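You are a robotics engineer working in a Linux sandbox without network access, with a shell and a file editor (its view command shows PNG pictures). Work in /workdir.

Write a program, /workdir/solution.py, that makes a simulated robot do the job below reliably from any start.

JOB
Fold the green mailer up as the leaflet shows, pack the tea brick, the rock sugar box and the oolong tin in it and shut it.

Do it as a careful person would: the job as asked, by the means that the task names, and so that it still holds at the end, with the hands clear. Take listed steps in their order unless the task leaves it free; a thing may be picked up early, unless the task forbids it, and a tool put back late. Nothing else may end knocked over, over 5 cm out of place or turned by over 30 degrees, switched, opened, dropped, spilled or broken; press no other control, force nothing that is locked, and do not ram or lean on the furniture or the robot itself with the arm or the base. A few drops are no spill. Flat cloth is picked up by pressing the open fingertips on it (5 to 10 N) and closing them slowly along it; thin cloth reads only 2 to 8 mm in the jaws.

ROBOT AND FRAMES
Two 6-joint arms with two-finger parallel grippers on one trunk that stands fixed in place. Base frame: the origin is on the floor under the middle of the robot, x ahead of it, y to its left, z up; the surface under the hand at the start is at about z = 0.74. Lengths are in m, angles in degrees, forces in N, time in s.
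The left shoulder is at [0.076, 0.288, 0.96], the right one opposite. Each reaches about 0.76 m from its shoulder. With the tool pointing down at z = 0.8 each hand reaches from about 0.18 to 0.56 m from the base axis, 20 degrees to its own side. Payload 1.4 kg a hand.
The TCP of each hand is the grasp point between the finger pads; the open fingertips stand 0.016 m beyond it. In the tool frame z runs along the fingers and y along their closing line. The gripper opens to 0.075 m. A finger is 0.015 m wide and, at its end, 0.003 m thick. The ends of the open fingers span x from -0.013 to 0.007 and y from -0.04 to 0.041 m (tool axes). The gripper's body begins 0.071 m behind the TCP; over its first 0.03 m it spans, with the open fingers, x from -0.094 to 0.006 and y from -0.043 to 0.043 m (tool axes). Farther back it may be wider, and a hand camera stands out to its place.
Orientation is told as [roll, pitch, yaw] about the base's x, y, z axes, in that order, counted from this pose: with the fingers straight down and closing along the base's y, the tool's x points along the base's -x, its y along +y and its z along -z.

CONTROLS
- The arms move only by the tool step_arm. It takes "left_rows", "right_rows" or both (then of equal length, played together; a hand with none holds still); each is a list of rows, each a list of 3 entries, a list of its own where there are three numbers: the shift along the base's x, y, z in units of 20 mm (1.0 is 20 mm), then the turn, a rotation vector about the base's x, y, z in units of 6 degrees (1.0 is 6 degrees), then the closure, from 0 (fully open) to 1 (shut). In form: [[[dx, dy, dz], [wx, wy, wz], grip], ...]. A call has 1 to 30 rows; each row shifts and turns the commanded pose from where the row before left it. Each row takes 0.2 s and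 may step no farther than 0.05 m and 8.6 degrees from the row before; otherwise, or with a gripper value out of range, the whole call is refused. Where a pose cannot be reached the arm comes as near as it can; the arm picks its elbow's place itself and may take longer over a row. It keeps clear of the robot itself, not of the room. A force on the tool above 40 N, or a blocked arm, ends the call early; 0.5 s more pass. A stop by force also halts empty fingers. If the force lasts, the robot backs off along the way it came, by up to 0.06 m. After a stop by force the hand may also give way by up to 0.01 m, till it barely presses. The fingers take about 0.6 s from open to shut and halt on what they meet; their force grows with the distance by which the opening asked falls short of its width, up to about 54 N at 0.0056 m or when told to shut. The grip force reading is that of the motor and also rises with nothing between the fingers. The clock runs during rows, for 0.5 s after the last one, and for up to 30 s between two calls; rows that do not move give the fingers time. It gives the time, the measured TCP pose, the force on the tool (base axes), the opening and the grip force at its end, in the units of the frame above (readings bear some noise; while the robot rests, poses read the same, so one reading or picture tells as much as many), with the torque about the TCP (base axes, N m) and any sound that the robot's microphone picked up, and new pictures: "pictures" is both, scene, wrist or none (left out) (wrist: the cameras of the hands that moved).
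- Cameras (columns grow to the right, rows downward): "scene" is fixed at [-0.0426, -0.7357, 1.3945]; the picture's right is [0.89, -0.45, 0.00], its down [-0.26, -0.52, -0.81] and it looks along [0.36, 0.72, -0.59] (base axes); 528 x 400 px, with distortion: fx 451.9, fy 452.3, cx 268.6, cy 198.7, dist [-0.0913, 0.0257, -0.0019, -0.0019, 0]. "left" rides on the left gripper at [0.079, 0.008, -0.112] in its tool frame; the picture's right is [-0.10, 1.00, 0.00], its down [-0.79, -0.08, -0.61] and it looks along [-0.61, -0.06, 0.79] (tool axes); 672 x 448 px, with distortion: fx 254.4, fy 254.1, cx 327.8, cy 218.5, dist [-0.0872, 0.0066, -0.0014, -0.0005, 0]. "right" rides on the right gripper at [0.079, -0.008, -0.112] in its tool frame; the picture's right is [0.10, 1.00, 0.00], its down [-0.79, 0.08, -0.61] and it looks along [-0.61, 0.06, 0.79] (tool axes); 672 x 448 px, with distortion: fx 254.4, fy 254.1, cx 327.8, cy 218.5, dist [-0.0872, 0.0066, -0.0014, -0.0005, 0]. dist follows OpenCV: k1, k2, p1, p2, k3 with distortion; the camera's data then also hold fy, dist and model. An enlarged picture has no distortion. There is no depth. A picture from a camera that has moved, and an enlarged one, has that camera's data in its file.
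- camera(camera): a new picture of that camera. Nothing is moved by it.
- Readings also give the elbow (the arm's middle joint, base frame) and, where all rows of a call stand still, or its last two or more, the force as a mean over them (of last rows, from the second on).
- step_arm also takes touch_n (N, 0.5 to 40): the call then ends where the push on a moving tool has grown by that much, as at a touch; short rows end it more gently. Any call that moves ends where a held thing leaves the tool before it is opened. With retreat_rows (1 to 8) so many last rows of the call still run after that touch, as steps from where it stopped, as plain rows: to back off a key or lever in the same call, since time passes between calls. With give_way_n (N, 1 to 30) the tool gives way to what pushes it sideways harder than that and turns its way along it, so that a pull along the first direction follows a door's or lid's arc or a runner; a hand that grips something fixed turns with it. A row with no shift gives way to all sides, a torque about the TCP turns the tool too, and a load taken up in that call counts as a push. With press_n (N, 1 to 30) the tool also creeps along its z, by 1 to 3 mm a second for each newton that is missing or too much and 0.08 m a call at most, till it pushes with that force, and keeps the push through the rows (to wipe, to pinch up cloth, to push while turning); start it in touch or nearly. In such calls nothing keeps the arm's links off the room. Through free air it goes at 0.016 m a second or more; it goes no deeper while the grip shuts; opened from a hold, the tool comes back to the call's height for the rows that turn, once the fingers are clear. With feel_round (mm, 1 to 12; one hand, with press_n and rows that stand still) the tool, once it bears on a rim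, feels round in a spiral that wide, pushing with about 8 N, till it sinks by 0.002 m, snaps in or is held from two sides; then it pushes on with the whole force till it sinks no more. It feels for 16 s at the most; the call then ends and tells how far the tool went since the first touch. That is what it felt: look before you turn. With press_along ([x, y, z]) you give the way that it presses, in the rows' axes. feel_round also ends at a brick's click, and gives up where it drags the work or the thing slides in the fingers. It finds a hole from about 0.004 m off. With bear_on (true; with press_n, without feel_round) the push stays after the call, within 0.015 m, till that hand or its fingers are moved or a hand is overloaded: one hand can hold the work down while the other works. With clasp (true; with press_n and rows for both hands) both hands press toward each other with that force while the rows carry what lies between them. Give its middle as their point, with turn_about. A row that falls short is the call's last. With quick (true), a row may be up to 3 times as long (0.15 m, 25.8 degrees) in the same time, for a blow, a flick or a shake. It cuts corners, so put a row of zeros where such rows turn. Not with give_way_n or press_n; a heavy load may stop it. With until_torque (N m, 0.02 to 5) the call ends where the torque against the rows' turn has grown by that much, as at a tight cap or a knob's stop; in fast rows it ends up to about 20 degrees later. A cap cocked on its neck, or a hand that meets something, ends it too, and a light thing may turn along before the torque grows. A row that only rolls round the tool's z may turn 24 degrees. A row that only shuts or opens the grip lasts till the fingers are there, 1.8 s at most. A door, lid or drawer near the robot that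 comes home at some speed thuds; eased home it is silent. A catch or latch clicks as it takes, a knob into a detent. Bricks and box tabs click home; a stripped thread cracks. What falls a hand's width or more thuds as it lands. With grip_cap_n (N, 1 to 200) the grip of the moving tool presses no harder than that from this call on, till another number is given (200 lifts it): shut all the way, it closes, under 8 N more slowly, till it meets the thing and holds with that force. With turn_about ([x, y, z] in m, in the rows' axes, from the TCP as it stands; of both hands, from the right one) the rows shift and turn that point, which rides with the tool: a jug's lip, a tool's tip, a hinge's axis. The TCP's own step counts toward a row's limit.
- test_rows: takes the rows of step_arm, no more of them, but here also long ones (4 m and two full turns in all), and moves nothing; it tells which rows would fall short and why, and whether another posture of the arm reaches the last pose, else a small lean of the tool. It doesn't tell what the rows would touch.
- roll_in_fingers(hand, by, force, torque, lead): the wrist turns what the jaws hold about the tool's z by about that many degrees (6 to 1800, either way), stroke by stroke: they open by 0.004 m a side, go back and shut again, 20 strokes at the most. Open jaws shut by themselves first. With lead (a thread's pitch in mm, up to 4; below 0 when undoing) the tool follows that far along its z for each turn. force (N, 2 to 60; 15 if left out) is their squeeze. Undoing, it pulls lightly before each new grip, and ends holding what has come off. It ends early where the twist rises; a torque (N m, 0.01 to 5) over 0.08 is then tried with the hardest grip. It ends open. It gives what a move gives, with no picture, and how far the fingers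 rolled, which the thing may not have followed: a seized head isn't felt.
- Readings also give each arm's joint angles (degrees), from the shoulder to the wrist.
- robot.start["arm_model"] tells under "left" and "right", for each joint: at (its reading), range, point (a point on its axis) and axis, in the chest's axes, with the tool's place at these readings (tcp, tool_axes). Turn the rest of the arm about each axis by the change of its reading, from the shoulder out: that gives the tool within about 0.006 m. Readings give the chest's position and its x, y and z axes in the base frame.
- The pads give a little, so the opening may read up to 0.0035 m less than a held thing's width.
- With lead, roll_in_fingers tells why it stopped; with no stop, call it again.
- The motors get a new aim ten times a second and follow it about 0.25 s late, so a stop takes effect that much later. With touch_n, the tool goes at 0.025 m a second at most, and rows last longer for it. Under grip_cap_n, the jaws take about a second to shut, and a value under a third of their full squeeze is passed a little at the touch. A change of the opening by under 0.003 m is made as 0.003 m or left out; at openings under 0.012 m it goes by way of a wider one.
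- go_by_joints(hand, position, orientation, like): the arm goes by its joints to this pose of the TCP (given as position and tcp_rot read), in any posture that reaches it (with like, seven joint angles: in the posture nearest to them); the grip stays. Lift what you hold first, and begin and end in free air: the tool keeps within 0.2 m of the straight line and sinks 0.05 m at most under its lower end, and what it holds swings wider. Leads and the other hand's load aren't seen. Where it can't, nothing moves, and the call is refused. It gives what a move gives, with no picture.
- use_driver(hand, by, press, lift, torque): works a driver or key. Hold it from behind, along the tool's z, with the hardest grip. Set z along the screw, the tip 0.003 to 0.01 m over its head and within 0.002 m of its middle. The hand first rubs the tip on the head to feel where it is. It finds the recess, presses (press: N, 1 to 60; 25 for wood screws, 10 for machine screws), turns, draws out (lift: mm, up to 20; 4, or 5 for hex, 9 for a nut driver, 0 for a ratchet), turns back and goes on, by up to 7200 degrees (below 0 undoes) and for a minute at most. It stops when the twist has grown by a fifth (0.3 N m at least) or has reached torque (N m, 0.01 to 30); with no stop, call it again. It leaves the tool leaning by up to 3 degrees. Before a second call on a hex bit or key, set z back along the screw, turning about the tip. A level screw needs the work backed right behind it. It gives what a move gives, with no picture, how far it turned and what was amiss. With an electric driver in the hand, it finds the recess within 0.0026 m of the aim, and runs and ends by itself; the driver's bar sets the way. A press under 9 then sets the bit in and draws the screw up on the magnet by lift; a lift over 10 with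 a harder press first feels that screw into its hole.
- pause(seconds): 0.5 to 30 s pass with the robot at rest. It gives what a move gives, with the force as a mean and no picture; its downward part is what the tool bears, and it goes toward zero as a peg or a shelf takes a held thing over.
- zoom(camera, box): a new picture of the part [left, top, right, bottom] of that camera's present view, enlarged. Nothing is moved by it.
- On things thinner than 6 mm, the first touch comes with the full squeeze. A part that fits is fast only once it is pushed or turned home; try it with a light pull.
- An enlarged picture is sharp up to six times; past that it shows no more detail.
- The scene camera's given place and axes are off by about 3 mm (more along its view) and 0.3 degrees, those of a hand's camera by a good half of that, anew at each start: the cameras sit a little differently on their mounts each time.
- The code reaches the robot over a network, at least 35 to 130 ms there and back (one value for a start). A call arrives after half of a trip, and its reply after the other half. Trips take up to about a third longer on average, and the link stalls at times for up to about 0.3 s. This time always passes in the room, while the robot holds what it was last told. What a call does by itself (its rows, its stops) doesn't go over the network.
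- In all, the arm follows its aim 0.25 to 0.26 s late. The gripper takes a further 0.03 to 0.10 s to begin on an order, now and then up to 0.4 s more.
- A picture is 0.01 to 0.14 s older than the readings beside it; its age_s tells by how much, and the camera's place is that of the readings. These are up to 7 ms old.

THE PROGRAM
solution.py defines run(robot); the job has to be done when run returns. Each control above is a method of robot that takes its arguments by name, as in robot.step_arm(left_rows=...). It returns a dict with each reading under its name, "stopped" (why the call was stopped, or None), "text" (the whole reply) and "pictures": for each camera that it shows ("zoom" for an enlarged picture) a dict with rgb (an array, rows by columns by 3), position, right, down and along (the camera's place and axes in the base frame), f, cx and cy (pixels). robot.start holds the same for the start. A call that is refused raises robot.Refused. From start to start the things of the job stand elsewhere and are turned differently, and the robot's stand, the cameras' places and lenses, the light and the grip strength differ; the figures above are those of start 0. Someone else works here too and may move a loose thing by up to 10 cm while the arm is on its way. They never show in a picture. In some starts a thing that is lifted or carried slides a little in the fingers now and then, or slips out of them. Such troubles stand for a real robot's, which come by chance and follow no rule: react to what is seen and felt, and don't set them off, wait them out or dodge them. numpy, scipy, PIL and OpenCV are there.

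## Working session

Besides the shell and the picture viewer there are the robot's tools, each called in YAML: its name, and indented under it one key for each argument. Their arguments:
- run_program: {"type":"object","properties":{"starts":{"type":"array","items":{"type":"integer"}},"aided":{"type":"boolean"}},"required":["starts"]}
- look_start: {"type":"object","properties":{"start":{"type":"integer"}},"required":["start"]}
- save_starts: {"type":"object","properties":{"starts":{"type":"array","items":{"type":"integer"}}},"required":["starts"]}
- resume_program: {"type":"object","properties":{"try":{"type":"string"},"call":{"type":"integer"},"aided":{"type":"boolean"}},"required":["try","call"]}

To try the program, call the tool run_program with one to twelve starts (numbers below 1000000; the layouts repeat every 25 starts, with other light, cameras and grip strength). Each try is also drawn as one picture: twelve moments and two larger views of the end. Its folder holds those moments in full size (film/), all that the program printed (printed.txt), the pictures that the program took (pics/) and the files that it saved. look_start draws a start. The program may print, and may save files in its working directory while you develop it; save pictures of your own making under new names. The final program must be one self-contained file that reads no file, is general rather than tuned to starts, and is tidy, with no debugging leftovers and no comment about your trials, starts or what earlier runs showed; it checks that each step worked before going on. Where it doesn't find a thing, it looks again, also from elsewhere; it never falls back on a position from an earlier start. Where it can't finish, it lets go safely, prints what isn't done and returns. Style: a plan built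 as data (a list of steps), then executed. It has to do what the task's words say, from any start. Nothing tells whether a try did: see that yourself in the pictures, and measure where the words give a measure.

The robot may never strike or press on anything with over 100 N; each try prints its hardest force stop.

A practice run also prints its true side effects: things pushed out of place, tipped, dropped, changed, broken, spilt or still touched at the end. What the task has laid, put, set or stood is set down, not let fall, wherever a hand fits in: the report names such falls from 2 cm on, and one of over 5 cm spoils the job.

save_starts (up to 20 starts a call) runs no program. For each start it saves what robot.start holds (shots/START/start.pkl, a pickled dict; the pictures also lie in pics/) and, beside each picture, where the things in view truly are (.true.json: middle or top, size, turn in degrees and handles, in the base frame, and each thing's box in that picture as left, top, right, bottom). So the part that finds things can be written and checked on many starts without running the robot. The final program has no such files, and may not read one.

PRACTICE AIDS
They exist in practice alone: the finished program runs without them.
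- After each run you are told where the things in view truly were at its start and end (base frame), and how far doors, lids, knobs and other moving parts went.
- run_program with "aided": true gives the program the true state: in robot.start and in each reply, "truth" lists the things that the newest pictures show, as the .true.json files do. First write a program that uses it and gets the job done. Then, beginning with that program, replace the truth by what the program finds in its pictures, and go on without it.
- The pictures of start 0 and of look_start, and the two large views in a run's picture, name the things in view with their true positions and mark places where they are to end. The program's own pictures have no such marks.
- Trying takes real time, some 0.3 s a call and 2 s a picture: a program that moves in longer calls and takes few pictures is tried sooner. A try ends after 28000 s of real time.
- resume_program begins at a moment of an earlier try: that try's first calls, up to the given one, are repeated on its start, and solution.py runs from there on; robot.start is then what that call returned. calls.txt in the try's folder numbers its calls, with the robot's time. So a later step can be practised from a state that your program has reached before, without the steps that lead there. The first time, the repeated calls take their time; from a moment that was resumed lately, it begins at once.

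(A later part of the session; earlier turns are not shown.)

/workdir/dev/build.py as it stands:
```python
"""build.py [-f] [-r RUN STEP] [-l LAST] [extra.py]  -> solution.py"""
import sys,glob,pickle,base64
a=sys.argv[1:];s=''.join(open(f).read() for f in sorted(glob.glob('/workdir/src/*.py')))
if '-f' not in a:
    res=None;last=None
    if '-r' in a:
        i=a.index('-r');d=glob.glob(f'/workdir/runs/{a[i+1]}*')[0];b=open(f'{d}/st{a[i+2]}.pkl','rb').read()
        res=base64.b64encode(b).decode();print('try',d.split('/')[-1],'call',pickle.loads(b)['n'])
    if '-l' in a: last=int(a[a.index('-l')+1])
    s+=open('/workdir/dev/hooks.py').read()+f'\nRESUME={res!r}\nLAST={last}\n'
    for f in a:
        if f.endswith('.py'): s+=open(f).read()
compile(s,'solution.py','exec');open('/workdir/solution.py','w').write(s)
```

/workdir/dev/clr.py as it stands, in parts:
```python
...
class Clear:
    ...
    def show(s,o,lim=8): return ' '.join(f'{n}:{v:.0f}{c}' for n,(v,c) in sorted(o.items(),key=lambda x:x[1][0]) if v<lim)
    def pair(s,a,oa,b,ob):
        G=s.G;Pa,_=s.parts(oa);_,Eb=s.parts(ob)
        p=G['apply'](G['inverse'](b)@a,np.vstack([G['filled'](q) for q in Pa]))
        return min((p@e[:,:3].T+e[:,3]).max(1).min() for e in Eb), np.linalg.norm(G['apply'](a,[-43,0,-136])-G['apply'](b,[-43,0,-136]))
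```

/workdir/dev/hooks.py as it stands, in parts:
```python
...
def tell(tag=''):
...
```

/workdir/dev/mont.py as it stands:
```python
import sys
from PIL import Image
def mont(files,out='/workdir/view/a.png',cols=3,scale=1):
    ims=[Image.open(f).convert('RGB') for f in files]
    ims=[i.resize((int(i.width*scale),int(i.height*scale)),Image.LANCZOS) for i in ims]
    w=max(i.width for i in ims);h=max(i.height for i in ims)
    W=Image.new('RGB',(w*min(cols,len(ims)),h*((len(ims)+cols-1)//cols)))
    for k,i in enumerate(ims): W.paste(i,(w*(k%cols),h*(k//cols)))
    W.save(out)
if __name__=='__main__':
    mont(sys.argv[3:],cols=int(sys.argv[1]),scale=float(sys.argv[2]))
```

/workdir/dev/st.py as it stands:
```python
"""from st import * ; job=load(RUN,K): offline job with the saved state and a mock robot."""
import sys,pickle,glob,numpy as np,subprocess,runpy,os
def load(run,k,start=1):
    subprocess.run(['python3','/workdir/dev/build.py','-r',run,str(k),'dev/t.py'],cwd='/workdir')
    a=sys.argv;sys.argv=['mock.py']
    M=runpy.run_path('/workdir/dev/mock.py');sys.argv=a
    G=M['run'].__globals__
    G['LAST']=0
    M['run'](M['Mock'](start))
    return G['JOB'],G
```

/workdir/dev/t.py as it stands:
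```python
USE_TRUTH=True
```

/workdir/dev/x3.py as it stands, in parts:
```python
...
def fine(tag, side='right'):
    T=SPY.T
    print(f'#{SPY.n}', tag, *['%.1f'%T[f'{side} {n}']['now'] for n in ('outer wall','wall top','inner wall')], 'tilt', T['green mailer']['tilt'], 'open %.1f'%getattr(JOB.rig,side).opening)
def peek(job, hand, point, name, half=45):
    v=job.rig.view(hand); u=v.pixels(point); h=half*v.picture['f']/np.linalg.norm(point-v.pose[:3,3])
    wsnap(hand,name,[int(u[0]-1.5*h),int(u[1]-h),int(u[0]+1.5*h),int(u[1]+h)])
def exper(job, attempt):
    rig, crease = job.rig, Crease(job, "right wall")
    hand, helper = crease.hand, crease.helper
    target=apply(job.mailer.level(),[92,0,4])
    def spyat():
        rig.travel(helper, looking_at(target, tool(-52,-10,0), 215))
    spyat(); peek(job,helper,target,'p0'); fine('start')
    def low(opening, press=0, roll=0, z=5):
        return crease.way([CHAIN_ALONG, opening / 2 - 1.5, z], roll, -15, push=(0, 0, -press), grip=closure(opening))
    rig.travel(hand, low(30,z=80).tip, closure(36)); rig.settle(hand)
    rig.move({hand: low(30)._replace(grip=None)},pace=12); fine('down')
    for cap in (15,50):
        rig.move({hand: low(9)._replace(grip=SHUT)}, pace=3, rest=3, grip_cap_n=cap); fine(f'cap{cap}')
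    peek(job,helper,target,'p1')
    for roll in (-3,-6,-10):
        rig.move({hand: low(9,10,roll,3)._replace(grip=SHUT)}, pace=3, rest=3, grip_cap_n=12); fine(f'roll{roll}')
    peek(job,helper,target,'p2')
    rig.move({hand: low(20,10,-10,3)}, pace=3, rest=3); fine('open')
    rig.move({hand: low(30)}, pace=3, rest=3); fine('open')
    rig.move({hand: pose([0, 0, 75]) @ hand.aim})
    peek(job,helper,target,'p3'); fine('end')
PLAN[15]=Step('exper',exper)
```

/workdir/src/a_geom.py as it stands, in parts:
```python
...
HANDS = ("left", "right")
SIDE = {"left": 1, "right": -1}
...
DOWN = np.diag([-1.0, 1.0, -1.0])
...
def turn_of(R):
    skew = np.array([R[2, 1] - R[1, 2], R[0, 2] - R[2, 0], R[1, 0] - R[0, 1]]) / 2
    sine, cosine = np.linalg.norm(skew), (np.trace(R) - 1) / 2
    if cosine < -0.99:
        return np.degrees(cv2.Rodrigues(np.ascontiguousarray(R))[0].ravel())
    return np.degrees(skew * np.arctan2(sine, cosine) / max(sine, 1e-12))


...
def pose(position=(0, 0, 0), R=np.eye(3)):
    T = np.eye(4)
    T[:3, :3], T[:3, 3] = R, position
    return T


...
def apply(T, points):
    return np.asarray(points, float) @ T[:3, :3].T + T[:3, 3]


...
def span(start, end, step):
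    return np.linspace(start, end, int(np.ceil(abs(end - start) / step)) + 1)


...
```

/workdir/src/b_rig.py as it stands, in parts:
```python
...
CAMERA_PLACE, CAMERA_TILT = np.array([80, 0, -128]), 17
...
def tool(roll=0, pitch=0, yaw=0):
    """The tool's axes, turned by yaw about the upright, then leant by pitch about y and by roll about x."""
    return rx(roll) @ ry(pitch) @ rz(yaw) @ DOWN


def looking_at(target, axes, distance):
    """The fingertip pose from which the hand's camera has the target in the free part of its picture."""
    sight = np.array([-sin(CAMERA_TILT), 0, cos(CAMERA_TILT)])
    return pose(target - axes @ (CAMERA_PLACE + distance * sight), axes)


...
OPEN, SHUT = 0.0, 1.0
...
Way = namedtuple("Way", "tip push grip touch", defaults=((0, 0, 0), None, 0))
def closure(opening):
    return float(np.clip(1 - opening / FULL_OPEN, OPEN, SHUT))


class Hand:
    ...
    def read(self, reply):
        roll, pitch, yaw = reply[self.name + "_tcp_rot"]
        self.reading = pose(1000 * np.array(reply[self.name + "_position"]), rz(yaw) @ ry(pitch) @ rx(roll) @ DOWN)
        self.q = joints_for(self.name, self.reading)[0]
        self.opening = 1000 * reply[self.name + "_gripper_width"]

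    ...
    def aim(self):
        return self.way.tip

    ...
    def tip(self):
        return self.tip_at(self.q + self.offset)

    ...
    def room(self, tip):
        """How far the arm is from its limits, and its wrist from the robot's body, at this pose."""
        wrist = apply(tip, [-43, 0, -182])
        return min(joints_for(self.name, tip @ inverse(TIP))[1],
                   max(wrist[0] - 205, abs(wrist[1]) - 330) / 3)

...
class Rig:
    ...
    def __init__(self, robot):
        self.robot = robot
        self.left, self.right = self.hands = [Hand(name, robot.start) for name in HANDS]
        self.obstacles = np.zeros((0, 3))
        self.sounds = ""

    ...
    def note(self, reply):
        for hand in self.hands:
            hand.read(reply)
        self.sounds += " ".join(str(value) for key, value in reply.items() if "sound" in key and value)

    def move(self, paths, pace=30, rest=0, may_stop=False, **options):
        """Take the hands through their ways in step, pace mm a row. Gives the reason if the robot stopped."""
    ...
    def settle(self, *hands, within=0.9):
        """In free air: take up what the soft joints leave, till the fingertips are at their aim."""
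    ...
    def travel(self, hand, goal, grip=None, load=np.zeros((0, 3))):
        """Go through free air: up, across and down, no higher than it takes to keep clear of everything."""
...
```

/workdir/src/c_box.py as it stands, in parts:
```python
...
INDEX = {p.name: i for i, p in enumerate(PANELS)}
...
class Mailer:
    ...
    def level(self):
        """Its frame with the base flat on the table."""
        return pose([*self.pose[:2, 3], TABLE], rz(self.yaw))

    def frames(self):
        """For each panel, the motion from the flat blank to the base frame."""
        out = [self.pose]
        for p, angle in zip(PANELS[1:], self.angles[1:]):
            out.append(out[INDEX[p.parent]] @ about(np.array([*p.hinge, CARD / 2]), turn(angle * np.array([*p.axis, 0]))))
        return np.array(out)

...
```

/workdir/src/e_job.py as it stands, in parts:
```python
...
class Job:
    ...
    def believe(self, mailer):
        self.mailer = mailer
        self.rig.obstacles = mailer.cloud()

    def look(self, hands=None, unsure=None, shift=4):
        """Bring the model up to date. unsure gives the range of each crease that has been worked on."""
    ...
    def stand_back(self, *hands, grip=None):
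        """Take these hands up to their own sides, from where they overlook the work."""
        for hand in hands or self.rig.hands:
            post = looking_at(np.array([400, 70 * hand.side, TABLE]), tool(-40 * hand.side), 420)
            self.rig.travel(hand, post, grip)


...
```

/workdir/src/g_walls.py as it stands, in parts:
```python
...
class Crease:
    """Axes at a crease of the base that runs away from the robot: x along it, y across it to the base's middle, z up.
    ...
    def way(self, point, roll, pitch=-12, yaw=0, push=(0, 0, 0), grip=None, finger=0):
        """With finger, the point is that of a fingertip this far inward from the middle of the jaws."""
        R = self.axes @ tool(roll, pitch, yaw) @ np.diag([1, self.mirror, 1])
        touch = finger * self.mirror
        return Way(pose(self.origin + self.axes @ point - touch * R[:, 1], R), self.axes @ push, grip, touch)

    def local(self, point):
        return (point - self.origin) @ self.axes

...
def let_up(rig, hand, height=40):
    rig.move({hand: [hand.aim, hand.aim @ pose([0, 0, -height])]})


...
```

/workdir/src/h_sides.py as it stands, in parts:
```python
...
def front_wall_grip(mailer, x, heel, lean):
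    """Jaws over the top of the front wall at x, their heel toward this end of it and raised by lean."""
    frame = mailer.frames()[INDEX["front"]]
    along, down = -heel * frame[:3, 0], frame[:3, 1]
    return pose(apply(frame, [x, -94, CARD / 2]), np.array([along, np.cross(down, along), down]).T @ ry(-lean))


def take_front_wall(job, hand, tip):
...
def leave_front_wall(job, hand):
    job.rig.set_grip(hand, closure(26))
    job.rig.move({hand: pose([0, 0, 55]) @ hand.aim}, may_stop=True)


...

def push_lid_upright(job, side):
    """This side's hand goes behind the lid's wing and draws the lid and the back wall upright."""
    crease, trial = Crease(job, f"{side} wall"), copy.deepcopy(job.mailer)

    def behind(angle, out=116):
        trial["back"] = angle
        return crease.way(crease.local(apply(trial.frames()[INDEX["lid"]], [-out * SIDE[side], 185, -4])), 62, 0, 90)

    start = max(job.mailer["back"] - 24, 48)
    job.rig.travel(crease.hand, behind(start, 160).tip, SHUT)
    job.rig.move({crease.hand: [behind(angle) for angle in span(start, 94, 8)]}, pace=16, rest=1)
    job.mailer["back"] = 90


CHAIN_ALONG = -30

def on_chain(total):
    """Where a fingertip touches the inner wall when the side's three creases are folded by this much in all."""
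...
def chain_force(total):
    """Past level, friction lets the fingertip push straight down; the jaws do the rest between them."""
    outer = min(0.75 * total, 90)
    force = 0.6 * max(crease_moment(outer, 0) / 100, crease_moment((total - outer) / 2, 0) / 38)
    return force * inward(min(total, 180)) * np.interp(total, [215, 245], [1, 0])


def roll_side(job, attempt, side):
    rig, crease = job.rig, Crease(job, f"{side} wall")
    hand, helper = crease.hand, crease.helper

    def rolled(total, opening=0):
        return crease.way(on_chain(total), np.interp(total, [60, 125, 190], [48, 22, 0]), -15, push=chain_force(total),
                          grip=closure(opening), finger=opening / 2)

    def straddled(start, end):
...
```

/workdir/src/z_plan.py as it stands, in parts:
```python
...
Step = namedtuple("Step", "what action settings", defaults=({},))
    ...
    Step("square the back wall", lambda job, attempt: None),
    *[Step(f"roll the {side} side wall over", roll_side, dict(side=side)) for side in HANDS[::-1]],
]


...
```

View /workdir/view/a.png

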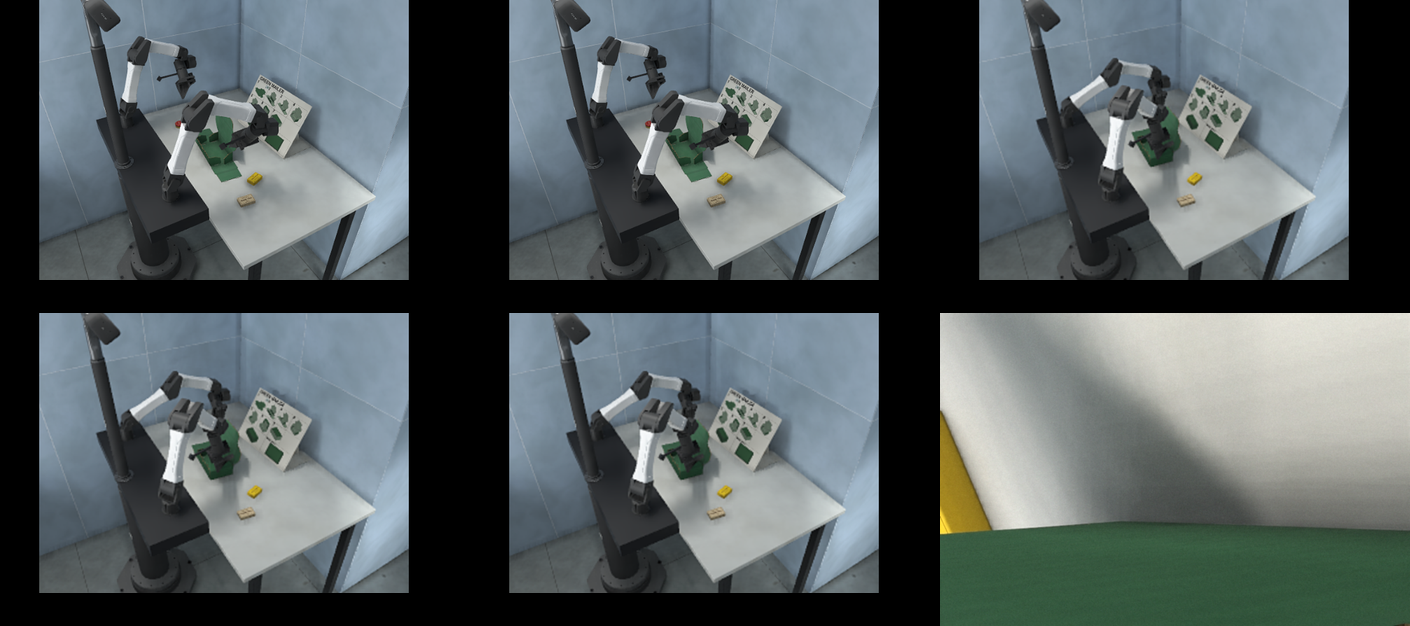

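```bash
cd /workdir && cat > /tmp/c1.py <<'E'
import sys; sys.path.insert(0,'/workdir/dev')
from st import *; from clr import *
job,G=load('041',15); globals().update({k:v for k,v in G.items() if not k.startswith('__')})
C=Clear(G); m=job.mailer; L=job.rig.left
target=apply(m.level(),[92,0,4])
cr=Crease(job,'right wall'); r=cr.way([-30,3,5],0,-15).tip
for ax in [(-52,-10,0),(-52,-10,90),(-52,-10,-90),(-65,0,-90),(-65,0,90),(-40,-10,90),(-40,-10,-90),(-30,-20,0)]:
  for d in (215,260):
    t=looking_at(target,tool(*ax),d); print(ax,d,'room %.0f'%L.room(t),C.show(C(m,t,0),30),np.round(C.pair(t,0,r,10)),(t@pose(CAMERA_PLACE))[:3,3].round())
E
python3 /tmp/c1.py 2>&1 | tail -16
```

```text
(-52, -10, 0) 215 room 52 lid:-13P left wing:-9P flap:8P back:16P front:20P left back ear:29P [ 37. 181.] [295.  47. 862.]
(-52, -10, 0) 260 room 50 flap:4P lid:4P left wing:6P front:22f [ 49. 209.] [274.  79. 887.]
(-52, -10, 90) 215 room -21 front:-13P left front ear:-13P base:3F table:5t left back ear:5P left wall:6P [ 44. 213.] [357.  17. 918.]
(-52, -10, 90) 260 room -18 front:-6F left front ear:-5F [ 50. 231.] [349.  42. 955.]
(-52, -10, -90) 215 room 47 front:8C left front ear:8C [ 10. 135.] [357.  94. 819.]
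(-52, -10, -90) 260 room 45 front:22f [ 45. 179.] [349. 136. 835.]
(-65, 0, -90) 215 room 36 left front ear:-1C left wall:4C table:8t left back ear:11C front:16P left top:20C flap:21P left inner:22C lid:22P base:23C back:25P left wing:29P [ 30. 171.] [392. 109. 774.]
(-65, 0, -90) 260 room 32 left top:9C left inner:9C left wall:12C table:14t front:21P flap:25P lid:25P left back ear:26P left front ear:28P back:29P left wing:29P [ 64. 215.] [392. 153. 780.]
(-65, 0, 90) 215 room -18 table:-34t left wall:-13P left back ear:-13P left front ear:-13P base:-12F front:-2P left top:18M left inner:20M lid:24P back:25P left wing:29P [ 58. 246.] [392.  56. 888.]
(-65, 0, 90) 260 room -10 left front ear:-12F left wall:-5F table:-4t left back ear:2F left top:4P left inner:6P front:9P base:12F lid:27P back:29P left wing:29P [ 68. 266.] [392.  89. 918.]
(-40, -10, 90) 215 room -17 front:-8F left front ear:-3P left back ear:19P [ 23. 184.] [357. -22. 940.]
(-40, -10, 90) 260 room -16 front:26F left front ear:28F [ 32. 201.] [349.  -5. 980.]
(-40, -10, -90) 215 room 47 right inner:25f right top:27f front:27C left front ear:28C [-22. 107.] [357.  74. 859.]
(-40, -10, -90) 260 room 45  [ 12. 152.] [349. 112. 883.]
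(-30, -20, 0) 215 room 52 flap:7P lid:8F right inner:22f right front ear:25f right top:26f right wall:27f front:29f left wing:29P [  2. 122.] [263. -18. 893.]
(-30, -20, 0) 260 room 43 front:26f flap:28P [ 10. 153.] [236.  -0. 924.]
```

```bash
cd /workdir && sed -i 's/tool(-52,-10,0), 215/tool(-52,-10,-90), 260/' dev/x3.py && python3 dev/build.py -r 041 15 -l 16 dev/x3.py && python3 dev/mock.py 1 | tail -1
```

```text
try 041_start1 call 381
rows 102 pics 4
```

resume_program:
  try: "041_start1"
  call: 381
  aided: true

```text
start 1: the program ran to its end; ended at 925 s after 24 calls; force stops 0; side effects: gift is still touched; picture: runs/043_start1/film.png
truly, at the start (base frame, m): green mailer middle [0.44, -0.079, 0.741], turned 1.0 degrees; tea brick middle [0.369, -0.382, 0.749], turned -7.0 degrees; green mailer inside top [0.44, -0.075, 0.743], turned 1.0 degrees; rock sugar box middle [0.478, -0.285, 0.75], turned -161.0 degrees; oolong tin middle [0.355, 0.316, 0.75], turned 75.0 degrees; green mailer left front ear middle [0.32, -0.167, 0.741], turned to -0.0 degrees (shut 90.0, open 0.0); green mailer left back ear middle [0.318, 0.006, 0.741], turned to 0.0 degrees (shut 90.0, open 0.0); green mailer left lid wing middle [0.33, 0.096, 0.741], turned to 0.0 degrees (shut 90.0, open 0.0); green mailer front wall middle [0.441, -0.167, 0.741], turned to 0.0 degrees (shut 90.0, open 0.0); green mailer left outer wall middle [0.313, -0.08, 0.741], turned to -0.0 degrees (shut 90.0, open 0.0); green mailer left wall top middle [0.28, -0.081, 0.741], turned to 0.0 degrees (shut 90.0, open 0.0); green mailer left inner wall middle [0.249, -0.081, 0.741], turned to 0.0 degrees (shut 90.0, open 0.0); green mailer back wall middle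 [0.439, 0.009, 0.741], turned to -0.0 degrees (shut 90.0, open 0.0); green mailer lid middle [0.438, 0.096, 0.741], turned to -0.0 degrees (shut 90.0, open 0.0); green mailer tuck flap middle [0.437, 0.178, 0.741], turned to -0.0 degrees (shut 90.0, open 0.0); green mailer right front ear middle [0.562, -0.164, 0.741], turned to -0.0 degrees (shut 90.0, open 0.0)
truly, at the end (base frame, m): green mailer middle [0.412, 0.005, 0.741], turned -95.0 degrees; tea brick middle [0.369, -0.382, 0.749], turned -7.0 degrees; green mailer inside top [0.416, 0.005, 0.743], turned -95.0 degrees; rock sugar box middle [0.478, -0.285, 0.75], turned -161.0 degrees; green mailer right front ear middle [0.372, -0.087, 0.769], turned to 89.5 degrees (shut 90.0, open 0.0); green mailer right outer wall middle [0.404, -0.093, 0.771], turned to 89.7 degrees (shut 90.0, open 0.0); green mailer right inner wall middle [0.405, -0.086, 0.773], turned to 102.2 degrees (shut 90.0, open 0.0); green mailer right wall top middle [0.405, -0.09, 0.8], turned to 76.9 degrees (shut 90.0, open 0.0); green mailer front wall middle [0.353, 0.01, 0.77], turned to 89.7 degrees (shut 90.0, open 0.0); green mailer right back ear middle [0.437, -0.092, 0.769], turned to 89.5 degrees (shut 90.0, open 0.0); green mailer lid middle [0.47, 0.0, 0.857], turned to -1.8 degrees (shut 90.0, open 0.0); green mailer back wall middle [0.47, 0.0, 0.771], turned to 91.2 degrees (shut 90.0, open 0.0); green mailer left front ear middle [0.387, 0.106, 0.769], turned to 82.7 degrees (shut 90.0, open 0.0); green mailer left back ear middle [0.452, 0.096, 0.769], turned to 92.2 degrees (shut 90.0, open 0.0); green mailer right lid wing middle [0.462, -0.108, 0.858], turned to 0.0 degrees (shut 90.0, open 0.0); green mailer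 tuck flap middle [0.471, 0.0, 0.94], turned to 0.7 degrees (shut 90.0, open 0.0)
truly, parts that move: green mailer left front ear turns from 90 (shut) to 0 (open) degrees: -0 at the start, -0 to 82.8 on the way, 82.7 at the end; green mailer left back ear turns from 90 (shut) to 0 (open) degrees: 0 at the start, 0 to 92.3 on the way, 92.2 at the end; green mailer left lid wing turns from 90 (shut) to 0 (open) degrees: 0 at the start, 0 to 1.5 on the way, 1.5 at the end; green mailer front wall turns from 90 (shut) to 0 (open) degrees: 0 at the start, 0 to 90 on the way, 89.7 at the end; green mailer left outer wall turns from 90 (shut) to 0 (open) degrees: -0 at the start, -0 to 0.1 on the way, 0.1 at the end; green mailer left wall top turns from 90 (shut) to 0 (open) degrees: 0 at the start, 0 to 0.4 on the way, 0.4 at the end; green mailer left inner wall turns from 90 (shut) to 0 (open) degrees: 0 at the start, 0 to 0 on the way, 0 at the end; green mailer back wall turns from 90 (shut) to 0 (open) degrees: -0 at the start, -0 to 91.4 on the way, 91.2 at the end
#385 start 89.6 70.4 104.6 tilt 0 open 25.2
#390 down 89.6 70.4 104.6 tilt 0 open 36.0
#391 cap15 89.7 69.6 107.2 tilt 0 open 12.9
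#392 cap50 90.0 69.8 110.3 tilt 0 open 8.4
#395 roll-3 90.4 72.5 107.6 tilt 0 open 9.3
#396 roll-6 90.4 75.4 104.9 tilt 0 open 10.2
  #397 right hand out of reach, approached as far as the arm can: row 1 (row 1: the arm would meet the other arm; sho
exper: the arm stopped: row 1 (row 1: the arm would meet the other arm; short by 0.003 m and 2.0 degrees)
#400 start 90.4 77.1 103.2 tilt 0 open 10.5
  #401 right hand out of reach, approached as far as the arm can: row 1 (row 1: the arm would meet the other arm; sho
exper: the arm stopped: row 1 (row 1: the arm would meet the other arm; short by 0.032 m and 0.0 degrees)
#404 start 90.4 76.6 103.8 tilt 0 open 9.0
  #405 right hand out of reach, approached as far as the arm can: row 1 (row 1: the arm would meet the other arm; sho
exper: the arm stopped: row 1 (row 1: the arm would meet the other arm; short by 0.035 m and 0.0 degrees)
#405 [15] exper (1s) @400.5,-12.3,-95.1 fr=90 ba=91 li=-2 LFE=83 LBE=92 LG=2 RFE=90 RBE=90 RW=90 RT=70 RI=105 | T@412.0,5.0,-95.0 t0 fr=90 ba=91 li=-2 LFE=83 LBE=92 LG=2 RFE=90 RBE=90 RW=90 RT=77 RI=102 ~fl,LW,LT,LI,LG
FAILED at 15 exper
```

```bash
cd /workdir && ls runs/043_start1 runs/043_start1/pics; python3 dev/mont.py 2 1 runs/043_start1/pics/*zoom*.png
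```

```text
runs/043_start1:
calls.txt
film
film.png
p0.png
p1.png
pics
printed.txt
solution.py

runs/043_start1/pics:
439_scene.json
439_scene.png
442_left.json
442_left.png
443_zoom.json
443_zoom.png
451_left.json
451_left.png
452_zoom.json
452_zoom.png
457_left.json
457_left.png
458_zoom.json
458_zoom.png
461_left.json
461_left.png
462_zoom.json
462_zoom.png
```

View /workdir/view/a.png

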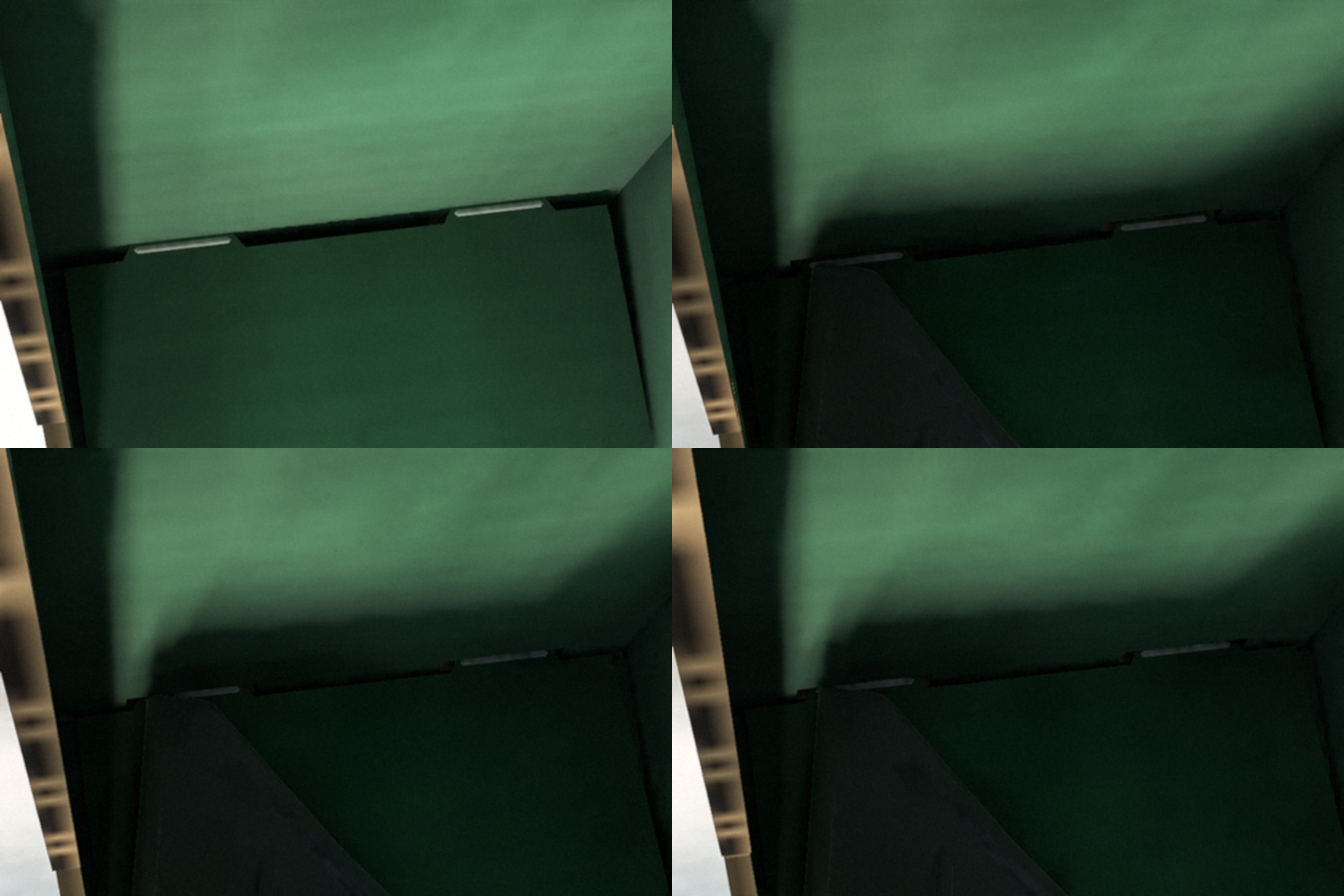

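```bash
cd /workdir
python3 - <<'E'
p='/workdir/dev/x3.py';s=open(p).read()
a=s.index("    spyat(); peek");b=s.index("PLAN[15]")
s=s[:a]+'''    fine('start')
    def low(opening, press=0, roll=0, z=7):
        return crease.way([CHAIN_ALONG, opening / 2 - 1.5, z], roll, -15, push=(0, 0, -press), grip=closure(opening))
    rig.travel(hand, low(30,z=80).tip, closure(36)); rig.settle(hand)
    rig.move({hand: low(30)._replace(grip=None)},pace=12); fine('down')
    for cap in (30,8):
        rig.move({hand: low(9)._replace(grip=SHUT)}, pace=3, rest=3, grip_cap_n=cap); fine(f'cap{cap} {crease.local(hand.tip[:3,3])}')
    for f in (10,20,28):
        rig.move({hand: low(9,f,0,3)._replace(grip=SHUT)}, pace=3, rest=2); fine(f'push{f} {crease.local(hand.tip[:3,3])}')
    rig.move({hand: low(9,0,0,4)._replace(grip=SHUT)}, pace=3, rest=2); fine('unload')
    rig.move({hand: low(9,0,0,4)._replace(grip=closure(26))}, pace=3, rest=3); fine('open')
    rig.move({hand: pose([0, 0, 75]) @ hand.aim})
    ridge=crease.way([-15,4,63],0,-10,90)
    rig.travel(hand, pose([0,0,15])@ridge.tip, closure(40)); rig.settle(hand); fine('above')
    for f in (5,10,15,20,28):
        rig.move({hand: [Way(ridge.tip,(0,0,-f))]}, pace=6, rest=2); fine(f'ridge{f} {crease.local(hand.tip[:3,3])}')
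    let_up(rig,hand); fine('end')
    job.stand_back()
    spyat(); peek(job,helper,target,'p3'); fine('end')
    job.stand_back()
'''+s[b:]
open(p,'w').write(s)
E
python3 dev/build.py -r 041 15 -l 16 dev/x3.py && python3 dev/mock.py 1 | tail -1
```

```text
try 041_start1 call 381
rows 240 pics 1
```

resume_program:
  try: "041_start1"
  call: 381
  aided: true

```text
start 1: the program ran to its end; ended at 960 s after 32 calls; force stops 0; side effects: none; picture: runs/044_start1/film.png
truly, at the start (base frame, m): green mailer middle [0.44, -0.079, 0.741], turned 1.0 degrees; tea brick middle [0.369, -0.382, 0.749], turned -7.0 degrees; green mailer inside top [0.44, -0.075, 0.743], turned 1.0 degrees; rock sugar box middle [0.478, -0.285, 0.75], turned -161.0 degrees; oolong tin middle [0.355, 0.316, 0.75], turned 75.0 degrees; green mailer left front ear middle [0.32, -0.167, 0.741], turned to -0.0 degrees (shut 90.0, open 0.0); green mailer left back ear middle [0.318, 0.006, 0.741], turned to 0.0 degrees (shut 90.0, open 0.0); green mailer left lid wing middle [0.33, 0.096, 0.741], turned to 0.0 degrees (shut 90.0, open 0.0); green mailer front wall middle [0.441, -0.167, 0.741], turned to 0.0 degrees (shut 90.0, open 0.0); green mailer left outer wall middle [0.313, -0.08, 0.741], turned to -0.0 degrees (shut 90.0, open 0.0); green mailer left wall top middle [0.28, -0.081, 0.741], turned to 0.0 degrees (shut 90.0, open 0.0); green mailer left inner wall middle [0.249, -0.081, 0.741], turned to 0.0 degrees (shut 90.0, open 0.0); green mailer back wall middle [0.439, 0.009, 0.741], turned to -0.0 degrees (shut 90.0, open 0.0); green mailer lid middle [0.438, 0.096, 0.741], turned to -0.0 degrees (shut 90.0, open 0.0); green mailer tuck flap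 middle [0.437, 0.178, 0.741], turned to -0.0 degrees (shut 90.0, open 0.0); green mailer right front ear middle [0.562, -0.164, 0.741], turned to -0.0 degrees (shut 90.0, open 0.0)
truly, at the end (base frame, m): green mailer middle [0.409, -0.005, 0.741], turned -94.0 degrees; tea brick middle [0.369, -0.382, 0.749], turned -7.0 degrees; green mailer inside top [0.413, -0.006, 0.743], turned -94.0 degrees; rock sugar box middle [0.478, -0.285, 0.75], turned -161.0 degrees; oolong tin middle [0.355, 0.316, 0.75], turned 75.0 degrees; green mailer right lid wing middle [0.46, -0.117, 0.858], turned to 0.0 degrees (shut 90.0, open 0.0); green mailer left lid wing middle [0.474, 0.099, 0.858], turned to 1.5 degrees (shut 90.0, open 0.0); green mailer right wall top middle [0.403, -0.1, 0.801], turned to 69.7 degrees (shut 90.0, open 0.0); green mailer left inner wall middle [0.422, 0.186, 0.742], turned to -0.0 degrees (shut 90.0, open 0.0); green mailer right outer wall middle [0.403, -0.104, 0.771], turned to 89.8 degrees (shut 90.0, open 0.0); green mailer right front ear middle [0.37, -0.098, 0.769], turned to 89.6 degrees (shut 90.0, open 0.0); green mailer right inner wall middle [0.403, -0.096, 0.773], turned to 108.7 degrees (shut 90.0, open 0.0); green mailer right back ear middle [0.435, -0.102, 0.769], turned to 89.6 degrees (shut 90.0, open 0.0); green mailer left front ear middle [0.383, 0.095, 0.769], turned to 82.7 degrees (shut 90.0, open 0.0); green mailer tuck flap middle [0.468, -0.009, 0.94], turned to 0.7 degrees (shut 90.0, open 0.0); green mailer left outer wall middle [0.418, 0.122, 0.742], turned to 0.1 degrees (shut 90.0, open 0.0)
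truly, parts that move: green mailer left front ear turns from 90 (shut) to 0 (open) degrees: -0 at the start, -0 to 82.8 on the way, 82.7 at the end; green mailer left back ear turns from 90 (shut) to 0 (open) degrees: 0 at the start, 0 to 92.3 on the way, 92.2 at the end; green mailer left lid wing turns from 90 (shut) to 0 (open) degrees: 0 at the start, 0 to 1.5 on the way, 1.5 at the end; green mailer front wall turns from 90 (shut) to 0 (open) degrees: 0 at the start, 0 to 89.9 on the way, 89.9 at the end; green mailer left outer wall turns from 90 (shut) to 0 (open) degrees: -0 at the start, -0 to 0.1 on the way, 0.1 at the end; green mailer left wall top turns from 90 (shut) to 0 (open) degrees: 0 at the start, 0 to 0.4 on the way, 0.4 at the end; green mailer left inner wall turns from 90 (shut) to 0 (open) degrees: 0 at the start, 0 to 0 on the way, -0 at the end; green mailer back wall turns from 90 (shut) to 0 (open) degrees: -0 at the start, -0 to 91.4 on the way, 91.3 at the end
#382 start 89.6 70.4 104.6 tilt 0 open 25.2
#387 down 89.6 70.4 104.6 tilt 0 open 36.0
#388 cap30 [-31.5   4.    7.3] 90.0 69.7 110.4 tilt 0 open 8.7
#389 cap8 [-31.5   4.    7.3] 90.0 69.7 110.4 tilt 0 open 8.7
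#390 push10 [-32.8   3.6   4.8] 90.0 69.7 110.4 tilt 0 open 8.7
#391 push20 [-34.5   3.7   3.3] 90.0 70.0 110.2 tilt 0 open 8.7
#392 push28 [-37.4   1.3   1.1] 90.0 70.5 109.6 tilt 0 open 8.7
#393 unload 90.0 70.4 109.7 tilt 0 open 8.7
#394 open 89.9 69.5 109.1 tilt 0 open 25.5
#399 above 89.9 69.5 109.1 tilt 0 open 39.6
#400 ridge5 [-17.3   3.3  65.4] 89.9 69.7 109.0 tilt 0 open 39.6
#401 ridge10 [-17.8   3.7  64.6] 89.8 69.8 108.8 tilt 0 open 39.6
#402 ridge15 [-19.    4.3  63.6] 89.8 69.8 108.7 tilt 0 open 39.3
#403 ridge20 [-19.1   4.2  62.7] 89.8 70.0 108.5 tilt 0 open 39.3
#404 ridge28 [-22.2   3.   59.2] 89.8 70.1 108.3 tilt 0 open 39.0
#405 end 89.8 69.7 108.7 tilt 0 open 39.6
#411 end 89.8 69.7 108.7 tilt 0 open 39.6
#413 [15] exper (1s) @400.5,-12.3,-95.1 fr=90 ba=91 li=-2 LFE=83 LBE=92 LG=2 RFE=90 RBE=90 RW=90 RT=70 RI=105 | T@409.0,-5.0,-94.0 t0 fr=90 ba=91 li=-2 LFE=83 LBE=92 LG=2 RFE=90 RBE=90 RW=90 RT=70 RI=109 ~fr,ba,li,LBE,LT
```

```bash
cd /workdir && python3 - <<'E'
p='/workdir/dev/x3.py';s=open(p).read()
a=s.index("    for cap in (30,8)");b=s.index("    rig.move({hand: pose([0, 0, 75])")
s=s[:a]+'''    for cap in (30,14):
        rig.move({hand: low(9)._replace(grip=SHUT)}, pace=3, rest=3, grip_cap_n=cap); fine(f'cap{cap} {crease.local(hand.tip[:3,3])}')
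    for roll in (-4,-8,-12,-16):
        rig.move({hand: low(9,12,roll,3)._replace(grip=SHUT)}, pace=3, rest=2); fine(f'roll{roll} {crease.local(hand.tip[:3,3])} {turn_of(hand.tip[:3,:3]@hand.aim[:3,:3].T)}')
    rig.move({hand: low(9,12,-8,3)._replace(grip=closure(26))}, pace=3, rest=2); fine('open')
    rig.move({hand: low(9,0,0,4)._replace(grip=closure(26))}, pace=3, rest=2); fine('open')
'''+s[b:]
open(p,'w').write(s)
E
python3 dev/build.py -r 041 15 -l 16 dev/x3.py && python3 dev/mock.py 1 | tail -1
```

```text
try 041_start1 call 381
rows 239 pics 1
```

resume_program:
  try: "041_start1"
  call: 381
  aided: true

```text
start 1: the program ran to its end; ended at 961 s after 33 calls; force stops 0; side effects: none; picture: runs/045_start1/film.png
truly, at the start (base frame, m): green mailer middle [0.44, -0.079, 0.741], turned 1.0 degrees; tea brick middle [0.369, -0.382, 0.749], turned -7.0 degrees; green mailer inside top [0.44, -0.075, 0.743], turned 1.0 degrees; rock sugar box middle [0.478, -0.285, 0.75], turned -161.0 degrees; oolong tin middle [0.355, 0.316, 0.75], turned 75.0 degrees; green mailer left front ear middle [0.32, -0.167, 0.741], turned to -0.0 degrees (shut 90.0, open 0.0); green mailer left back ear middle [0.318, 0.006, 0.741], turned to 0.0 degrees (shut 90.0, open 0.0); green mailer left lid wing middle [0.33, 0.096, 0.741], turned to 0.0 degrees (shut 90.0, open 0.0); green mailer front wall middle [0.441, -0.167, 0.741], turned to 0.0 degrees (shut 90.0, open 0.0); green mailer left outer wall middle [0.313, -0.08, 0.741], turned to -0.0 degrees (shut 90.0, open 0.0); green mailer left wall top middle [0.28, -0.081, 0.741], turned to 0.0 degrees (shut 90.0, open 0.0); green mailer left inner wall middle [0.249, -0.081, 0.741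], turned to 0.0 degrees (shut 90.0, open 0.0); green mailer back wall middle [0.439, 0.009, 0.741], turned to -0.0 degrees (shut 90.0, open 0.0); green mailer lid middle [0.438, 0.096, 0.741], turned to -0.0 degrees (shut 90.0, open 0.0); green mailer tuck flap middle [0.437, 0.178, 0.741], turned to -0.0 degrees (shut 90.0, open 0.0); green mailer right front ear middle [0.562, -0.164, 0.741], turned to -0.0 degrees (shut 90.0, open 0.0)
truly, at the end (base frame, m): green mailer middle [0.414, 0.003, 0.741], turned -94.0 degrees; tea brick middle [0.369, -0.382, 0.749], turned -7.0 degrees; green mailer inside top [0.418, 0.003, 0.743], turned -94.0 degrees; rock sugar box middle [0.478, -0.285, 0.75], turned -161.0 degrees; oolong tin middle [0.355, 0.316, 0.75], turned 75.0 degrees; green mailer right lid wing middle [0.464, -0.109, 0.858], turned to 0.0 degrees (shut 90.0, open 0.0); green mailer left lid wing middle [0.479, 0.107, 0.858], turned to 1.5 degrees (shut 90.0, open 0.0); green mailer right wall top middle [0.407, -0.092, 0.8], turned to 79.7 degrees (shut 90.0, open 0.0); green mailer left inner wall middle [0.428, 0.194, 0.742], turned to 0.0 degrees (shut 90.0, open 0.0); green mailer right outer wall middle [0.407, -0.095, 0.771], turned to 89.6 degrees (shut 90.0, open 0.0); green mailer right front ear middle [0.374, -0.089, 0.769], turned to 89.5 degrees (shut 90.0, open 0.0); green mailer left front ear middle [0.388, 0.103, 0.769], turned to 82.7 degrees (shut 90.0, open 0.0); green mailer right inner wall middle [0.407, -0.088, 0.772], turned to 99.4 degrees (shut 90.0, open 0.0); green mailer right back ear middle [0.439, -0.094, 0.769], turned to 89.5 degrees (shut 90.0, open 0.0); green mailer left outer wall middle [0.423, 0.13, 0.742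], turned to 0.1 degrees (shut 90.0, open 0.0); green mailer tuck flap middle [0.472, -0.001, 0.94], turned to 0.7 degrees (shut 90.0, open 0.0)
truly, parts that move: green mailer left front ear turns from 90 (shut) to 0 (open) degrees: -0 at the start, -0 to 82.8 on the way, 82.7 at the end; green mailer left back ear turns from 90 (shut) to 0 (open) degrees: 0 at the start, 0 to 92.3 on the way, 92.2 at the end; green mailer left lid wing turns from 90 (shut) to 0 (open) degrees: 0 at the start, 0 to 1.5 on the way, 1.5 at the end; green mailer front wall turns from 90 (shut) to 0 (open) degrees: 0 at the start, 0 to 90 on the way, 89.7 at the end; green mailer left outer wall turns from 90 (shut) to 0 (open) degrees: -0 at the start, -0 to 0.1 on the way, 0.1 at the end; green mailer left wall top turns from 90 (shut) to 0 (open) degrees: 0 at the start, 0 to 0.4 on the way, 0.3 at the end; green mailer left inner wall turns from 90 (shut) to 0 (open) degrees: 0 at the start, 0 to 0 on the way, 0 at the end; green mailer back wall turns from 90 (shut) to 0 (open) degrees: -0 at the start, -0 to 91.4 on the way, 91.3 at the end
#382 start 89.6 70.4 104.6 tilt 0 open 25.2
#387 down 89.6 70.4 104.6 tilt 0 open 36.0
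#388 cap30 [-31.2   3.4   7. ] 90.0 69.3 110.8 tilt 0 open 8.7
#389 cap14 [-31.4   3.6   7.1] 90.0 69.3 110.8 tilt 0 open 8.7
#390 roll-4 [-33.5   5.    4.2] [ 1.2  0.7 -0.6] 90.4 71.6 108.5 tilt 0 open 9.0
#391 roll-8 [-30.9  12.9   4.3] [ 3.   0.6 -1. ] 90.4 75.1 105.1 tilt 0 open 10.5
#392 roll-12 [-29.5  19.    3.9] [ 5.1  0.5 -1.2] 90.4 76.4 103.9 tilt 0 open 12.0
  #393 heard: click, click
#393 roll-16 [-28.6  23.5   3.8] [ 6.5  0.4 -1.6] 90.4 79.6 100.7 tilt 0 open 14.7
#394 open 89.7 79.6 100.7 tilt 0 open 25.8
#395 open 89.6 79.7 99.7 tilt 0 open 25.8
#400 above 89.6 79.7 99.4 tilt 0 open 39.6
#401 ridge5 [-22.   -0.3  58.5] 89.6 79.7 99.4 tilt 0 open 39.6
#402 ridge10 [-24.   -0.6  56.4] 89.6 79.7 99.4 tilt 0 open 39.6
#403 ridge15 [-25.3  -1.4  54.3] 89.6 79.7 99.4 tilt 0 open 39.3
#404 ridge20 [-26.6  -1.8  52.5] 89.6 79.7 99.4 tilt 0 open 39.3
#405 ridge28 [-29.6  -3.4  49.5] 89.6 79.7 99.4 tilt 0 open 39.0
#406 end 89.6 79.7 99.4 tilt 0 open 39.6
#412 end 89.6 79.7 99.4 tilt 0 open 39.6
#414 [15] exper (1s) @400.5,-12.3,-95.1 fr=90 ba=91 li=-2 LFE=83 LBE=92 LG=2 RFE=90 RBE=90 RW=90 RT=70 RI=105 | T@414.0,3.0,-94.0 t0 fr=90 ba=91 li=-2 LFE=83 LBE=92 LG=2 RFE=90 RBE=90 RW=90 RT=80 RI=99 ~fr,ba,li,LBE,LT
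```

```bash
cd /workdir
python3 - <<'E'
p='/workdir/src/b_rig.py';s=open(p).read()
s=s.replace('''        self.sounds += " ".join(str(value) for key, value in reply.items() if "sound" in key and value)''','''        self.clicks += str(reply.get("heard")).count("click")''')
s=s.replace('self.sounds = ""','self.clicks = 0')
open(p,'w').write(s)
p='/workdir/src/h_sides.py';s=open(p).read()
a=s.index("def push_lid_upright");b=s.index("CHAIN_ALONG = -30")
s=s[:a]+'''def behind_wing(job, side, angle, out=116):
    """Fingertips behind this wing of the lid, with the back wall at this angle."""
    crease, trial = Crease(job, f"{side} wall"), copy.deepcopy(job.mailer)
    trial["back"] = angle
    return crease.way(crease.local(apply(trial.frames()[INDEX["lid"]], [-out * SIDE[side], 185, -4])), 62, 0, 90)


'''+s[b:]
a=s.index("def roll_side")
s=s[:a]+'''def seat_tabs(rig, crease):
    """Squeeze the doubled wall low down, then lean the jaws inward: that draws the tabs down into their slots."""
    hand, clicks = crease.hand, rig.clicks

    def astride(opening, height, roll=0, press=0):
        return crease.way([CHAIN_ALONG, opening / 2 - 1 + 1.2 * roll, height], roll, -15, push=(0, 0, -press),
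                          grip=closure(opening) if opening > 9 else SHUT)

    rig.move({hand: astride(38, 6, press=6)}, pace=6, rest=2)
    for squeeze, hold in ((30, 14), (45, 18), (55, 22)):
        rig.move({hand: astride(9, 6)}, pace=3, rest=3, grip_cap_n=squeeze)
        tell('shut %.1f' % hand.opening)
        if hand.opening < 12:
            rig.move({hand: hand.way}, rest=1, grip_cap_n=hold)
            rig.move({hand: [astride(9, 3, -roll, 13) for roll in span(0, 20, 3)]}, rest=2, may_stop=True)
            tell('rolled %.1f %s' % (hand.opening, crease.local(hand.tip[:3, 3])))
        rig.move({hand: [hand.way._replace(grip=closure(30)), astride(30, 3, -8, 6), astride(30, 6)]}, pace=4, rest=1)
        if rig.clicks > clicks:
            return True
    return False


def roll_side(job, attempt, side):
    """Raise the outer wall and roll the inner wall over the ears, till its tabs click home."""
    rig, crease = job.rig, Crease(job, f"{side} wall")
    hand, helper = crease.hand, crease.helper

    def rolled(total, opening=0):
        return crease.way(on_chain(total), np.interp(total, [60, 125, 190], [48, 22, 0]), -15, push=chain_force(total),
                          grip=closure(opening), finger=opening / 2)

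    def straddled(start, end):
        return [rolled(total, on_chain(total)[1] + np.interp(total, [125, 205, 225], [30, 24, 3])) for total in span(start, end, 6)]

    rig.travel(hand, crease.way([CHAIN_ALONG, -150, 30], 48, -15).tip, SHUT)
    hold = front_wall_grip(job.mailer, 26 * SIDE[side], -SIDE[side], 40)
    take_front_wall(job, helper, hold)
    job.mailer["front"] = 89
    held = front_wall_grip(job.mailer, 26 * SIDE[side], -SIDE[side], 40)
    rig.move({helper: Way(pose([0, 0, 42]) @ hold, (0, 0, 0.5))}, pace=15)
    under = rolled(12).tip
    rig.move({hand: [pose(crease.axes @ [0, -25, 2]) @ under, under]}, pace=12, rest=1)
    tell('under')
    rig.move({helper: [hold, Way(held, (0, 0, -12))]}, pace=10, rest=1)
    rig.move({hand: [rolled(total) for total in span(12, 125, 7)] + [rolled(125, opening) for opening in span(0, 54, 9)]
              + straddled(125, 180)}, pace=16)
    tell('180')
    rig.move({helper: held})
    leave_front_wall(job, helper)
    start = max(job.mailer["back"] - 24, 48)
    rig.travel(helper, behind_wing(job, helper.name, start, 160).tip, SHUT)
    rig.move({helper: [behind_wing(job, helper.name, angle) for angle in span(start, 93, 8)]}, pace=16, rest=1)
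    job.mailer["back"] = 90
    rig.move({hand: straddled(180, 205)}, pace=16, rest=2)
    tell('205 %.1f %s' % (hand.opening, (hand.tip - hand.aim)[:3, 3]))
    rig.move({hand: straddled(205, 230)}, pace=8, rest=1)
    tell('230 %.1f' % hand.opening)
    rig.move({helper: [behind_wing(job, helper.name, 80), behind_wing(job, helper.name, 80, 170)]})
    seated = seat_tabs(rig, crease)
    rig.move({hand: pose([0, 0, 75]) @ hand.aim})
    tell('up')
    for name in ("wall", "top", "inner"):
        job.mailer[f"{side} {name}"] = 90
    job.believe(job.mailer)
    job.stand_back()
    job.look(unsure={"front": (65, 100), "back": (55, 100)}, shift=12)


def press_sides(job, attempt):
    """Press on the ridges of both side walls, so that the tabs sit deep."""
    rig, ridges = job.rig, {}
    for side in HANDS:
        crease = Crease(job, f"{side} wall")
        ridges[crease.hand] = crease.way([-15, 4, 62], 12, -10, 90).tip
        rig.travel(crease.hand, pose([0, 0, 15]) @ ridges[crease.hand], closure(40))
    rig.settle(*rig.hands)
    rig.move({hand: [tip, Way(tip, (0, 0, -22))] for hand, tip in ridges.items()}, pace=6, rest=2)
    tell('pressed %s' % [(h.tip - h.aim)[:3, 3] for h in rig.hands])
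    rig.move({hand: [tip, pose([0, 0, 40]) @ tip] for hand, tip in ridges.items()})
    job.stand_back()
    job.look()


'''
open(p,'w').write(s)
p='/workdir/src/z_plan.py';s=open(p).read()
s=s.replace('''for side in HANDS[::-1]],
''','''for side in HANDS[::-1]],
    Step("press the side walls home", press_sides),
''')
open(p,'w').write(s)
E
python3 dev/build.py -r 037 14 dev/t.py && python3 dev/mock.py 1 | grep -v '^#' | tail
```

```text
try 037_start1 call 344
rows 836 pics 0
```

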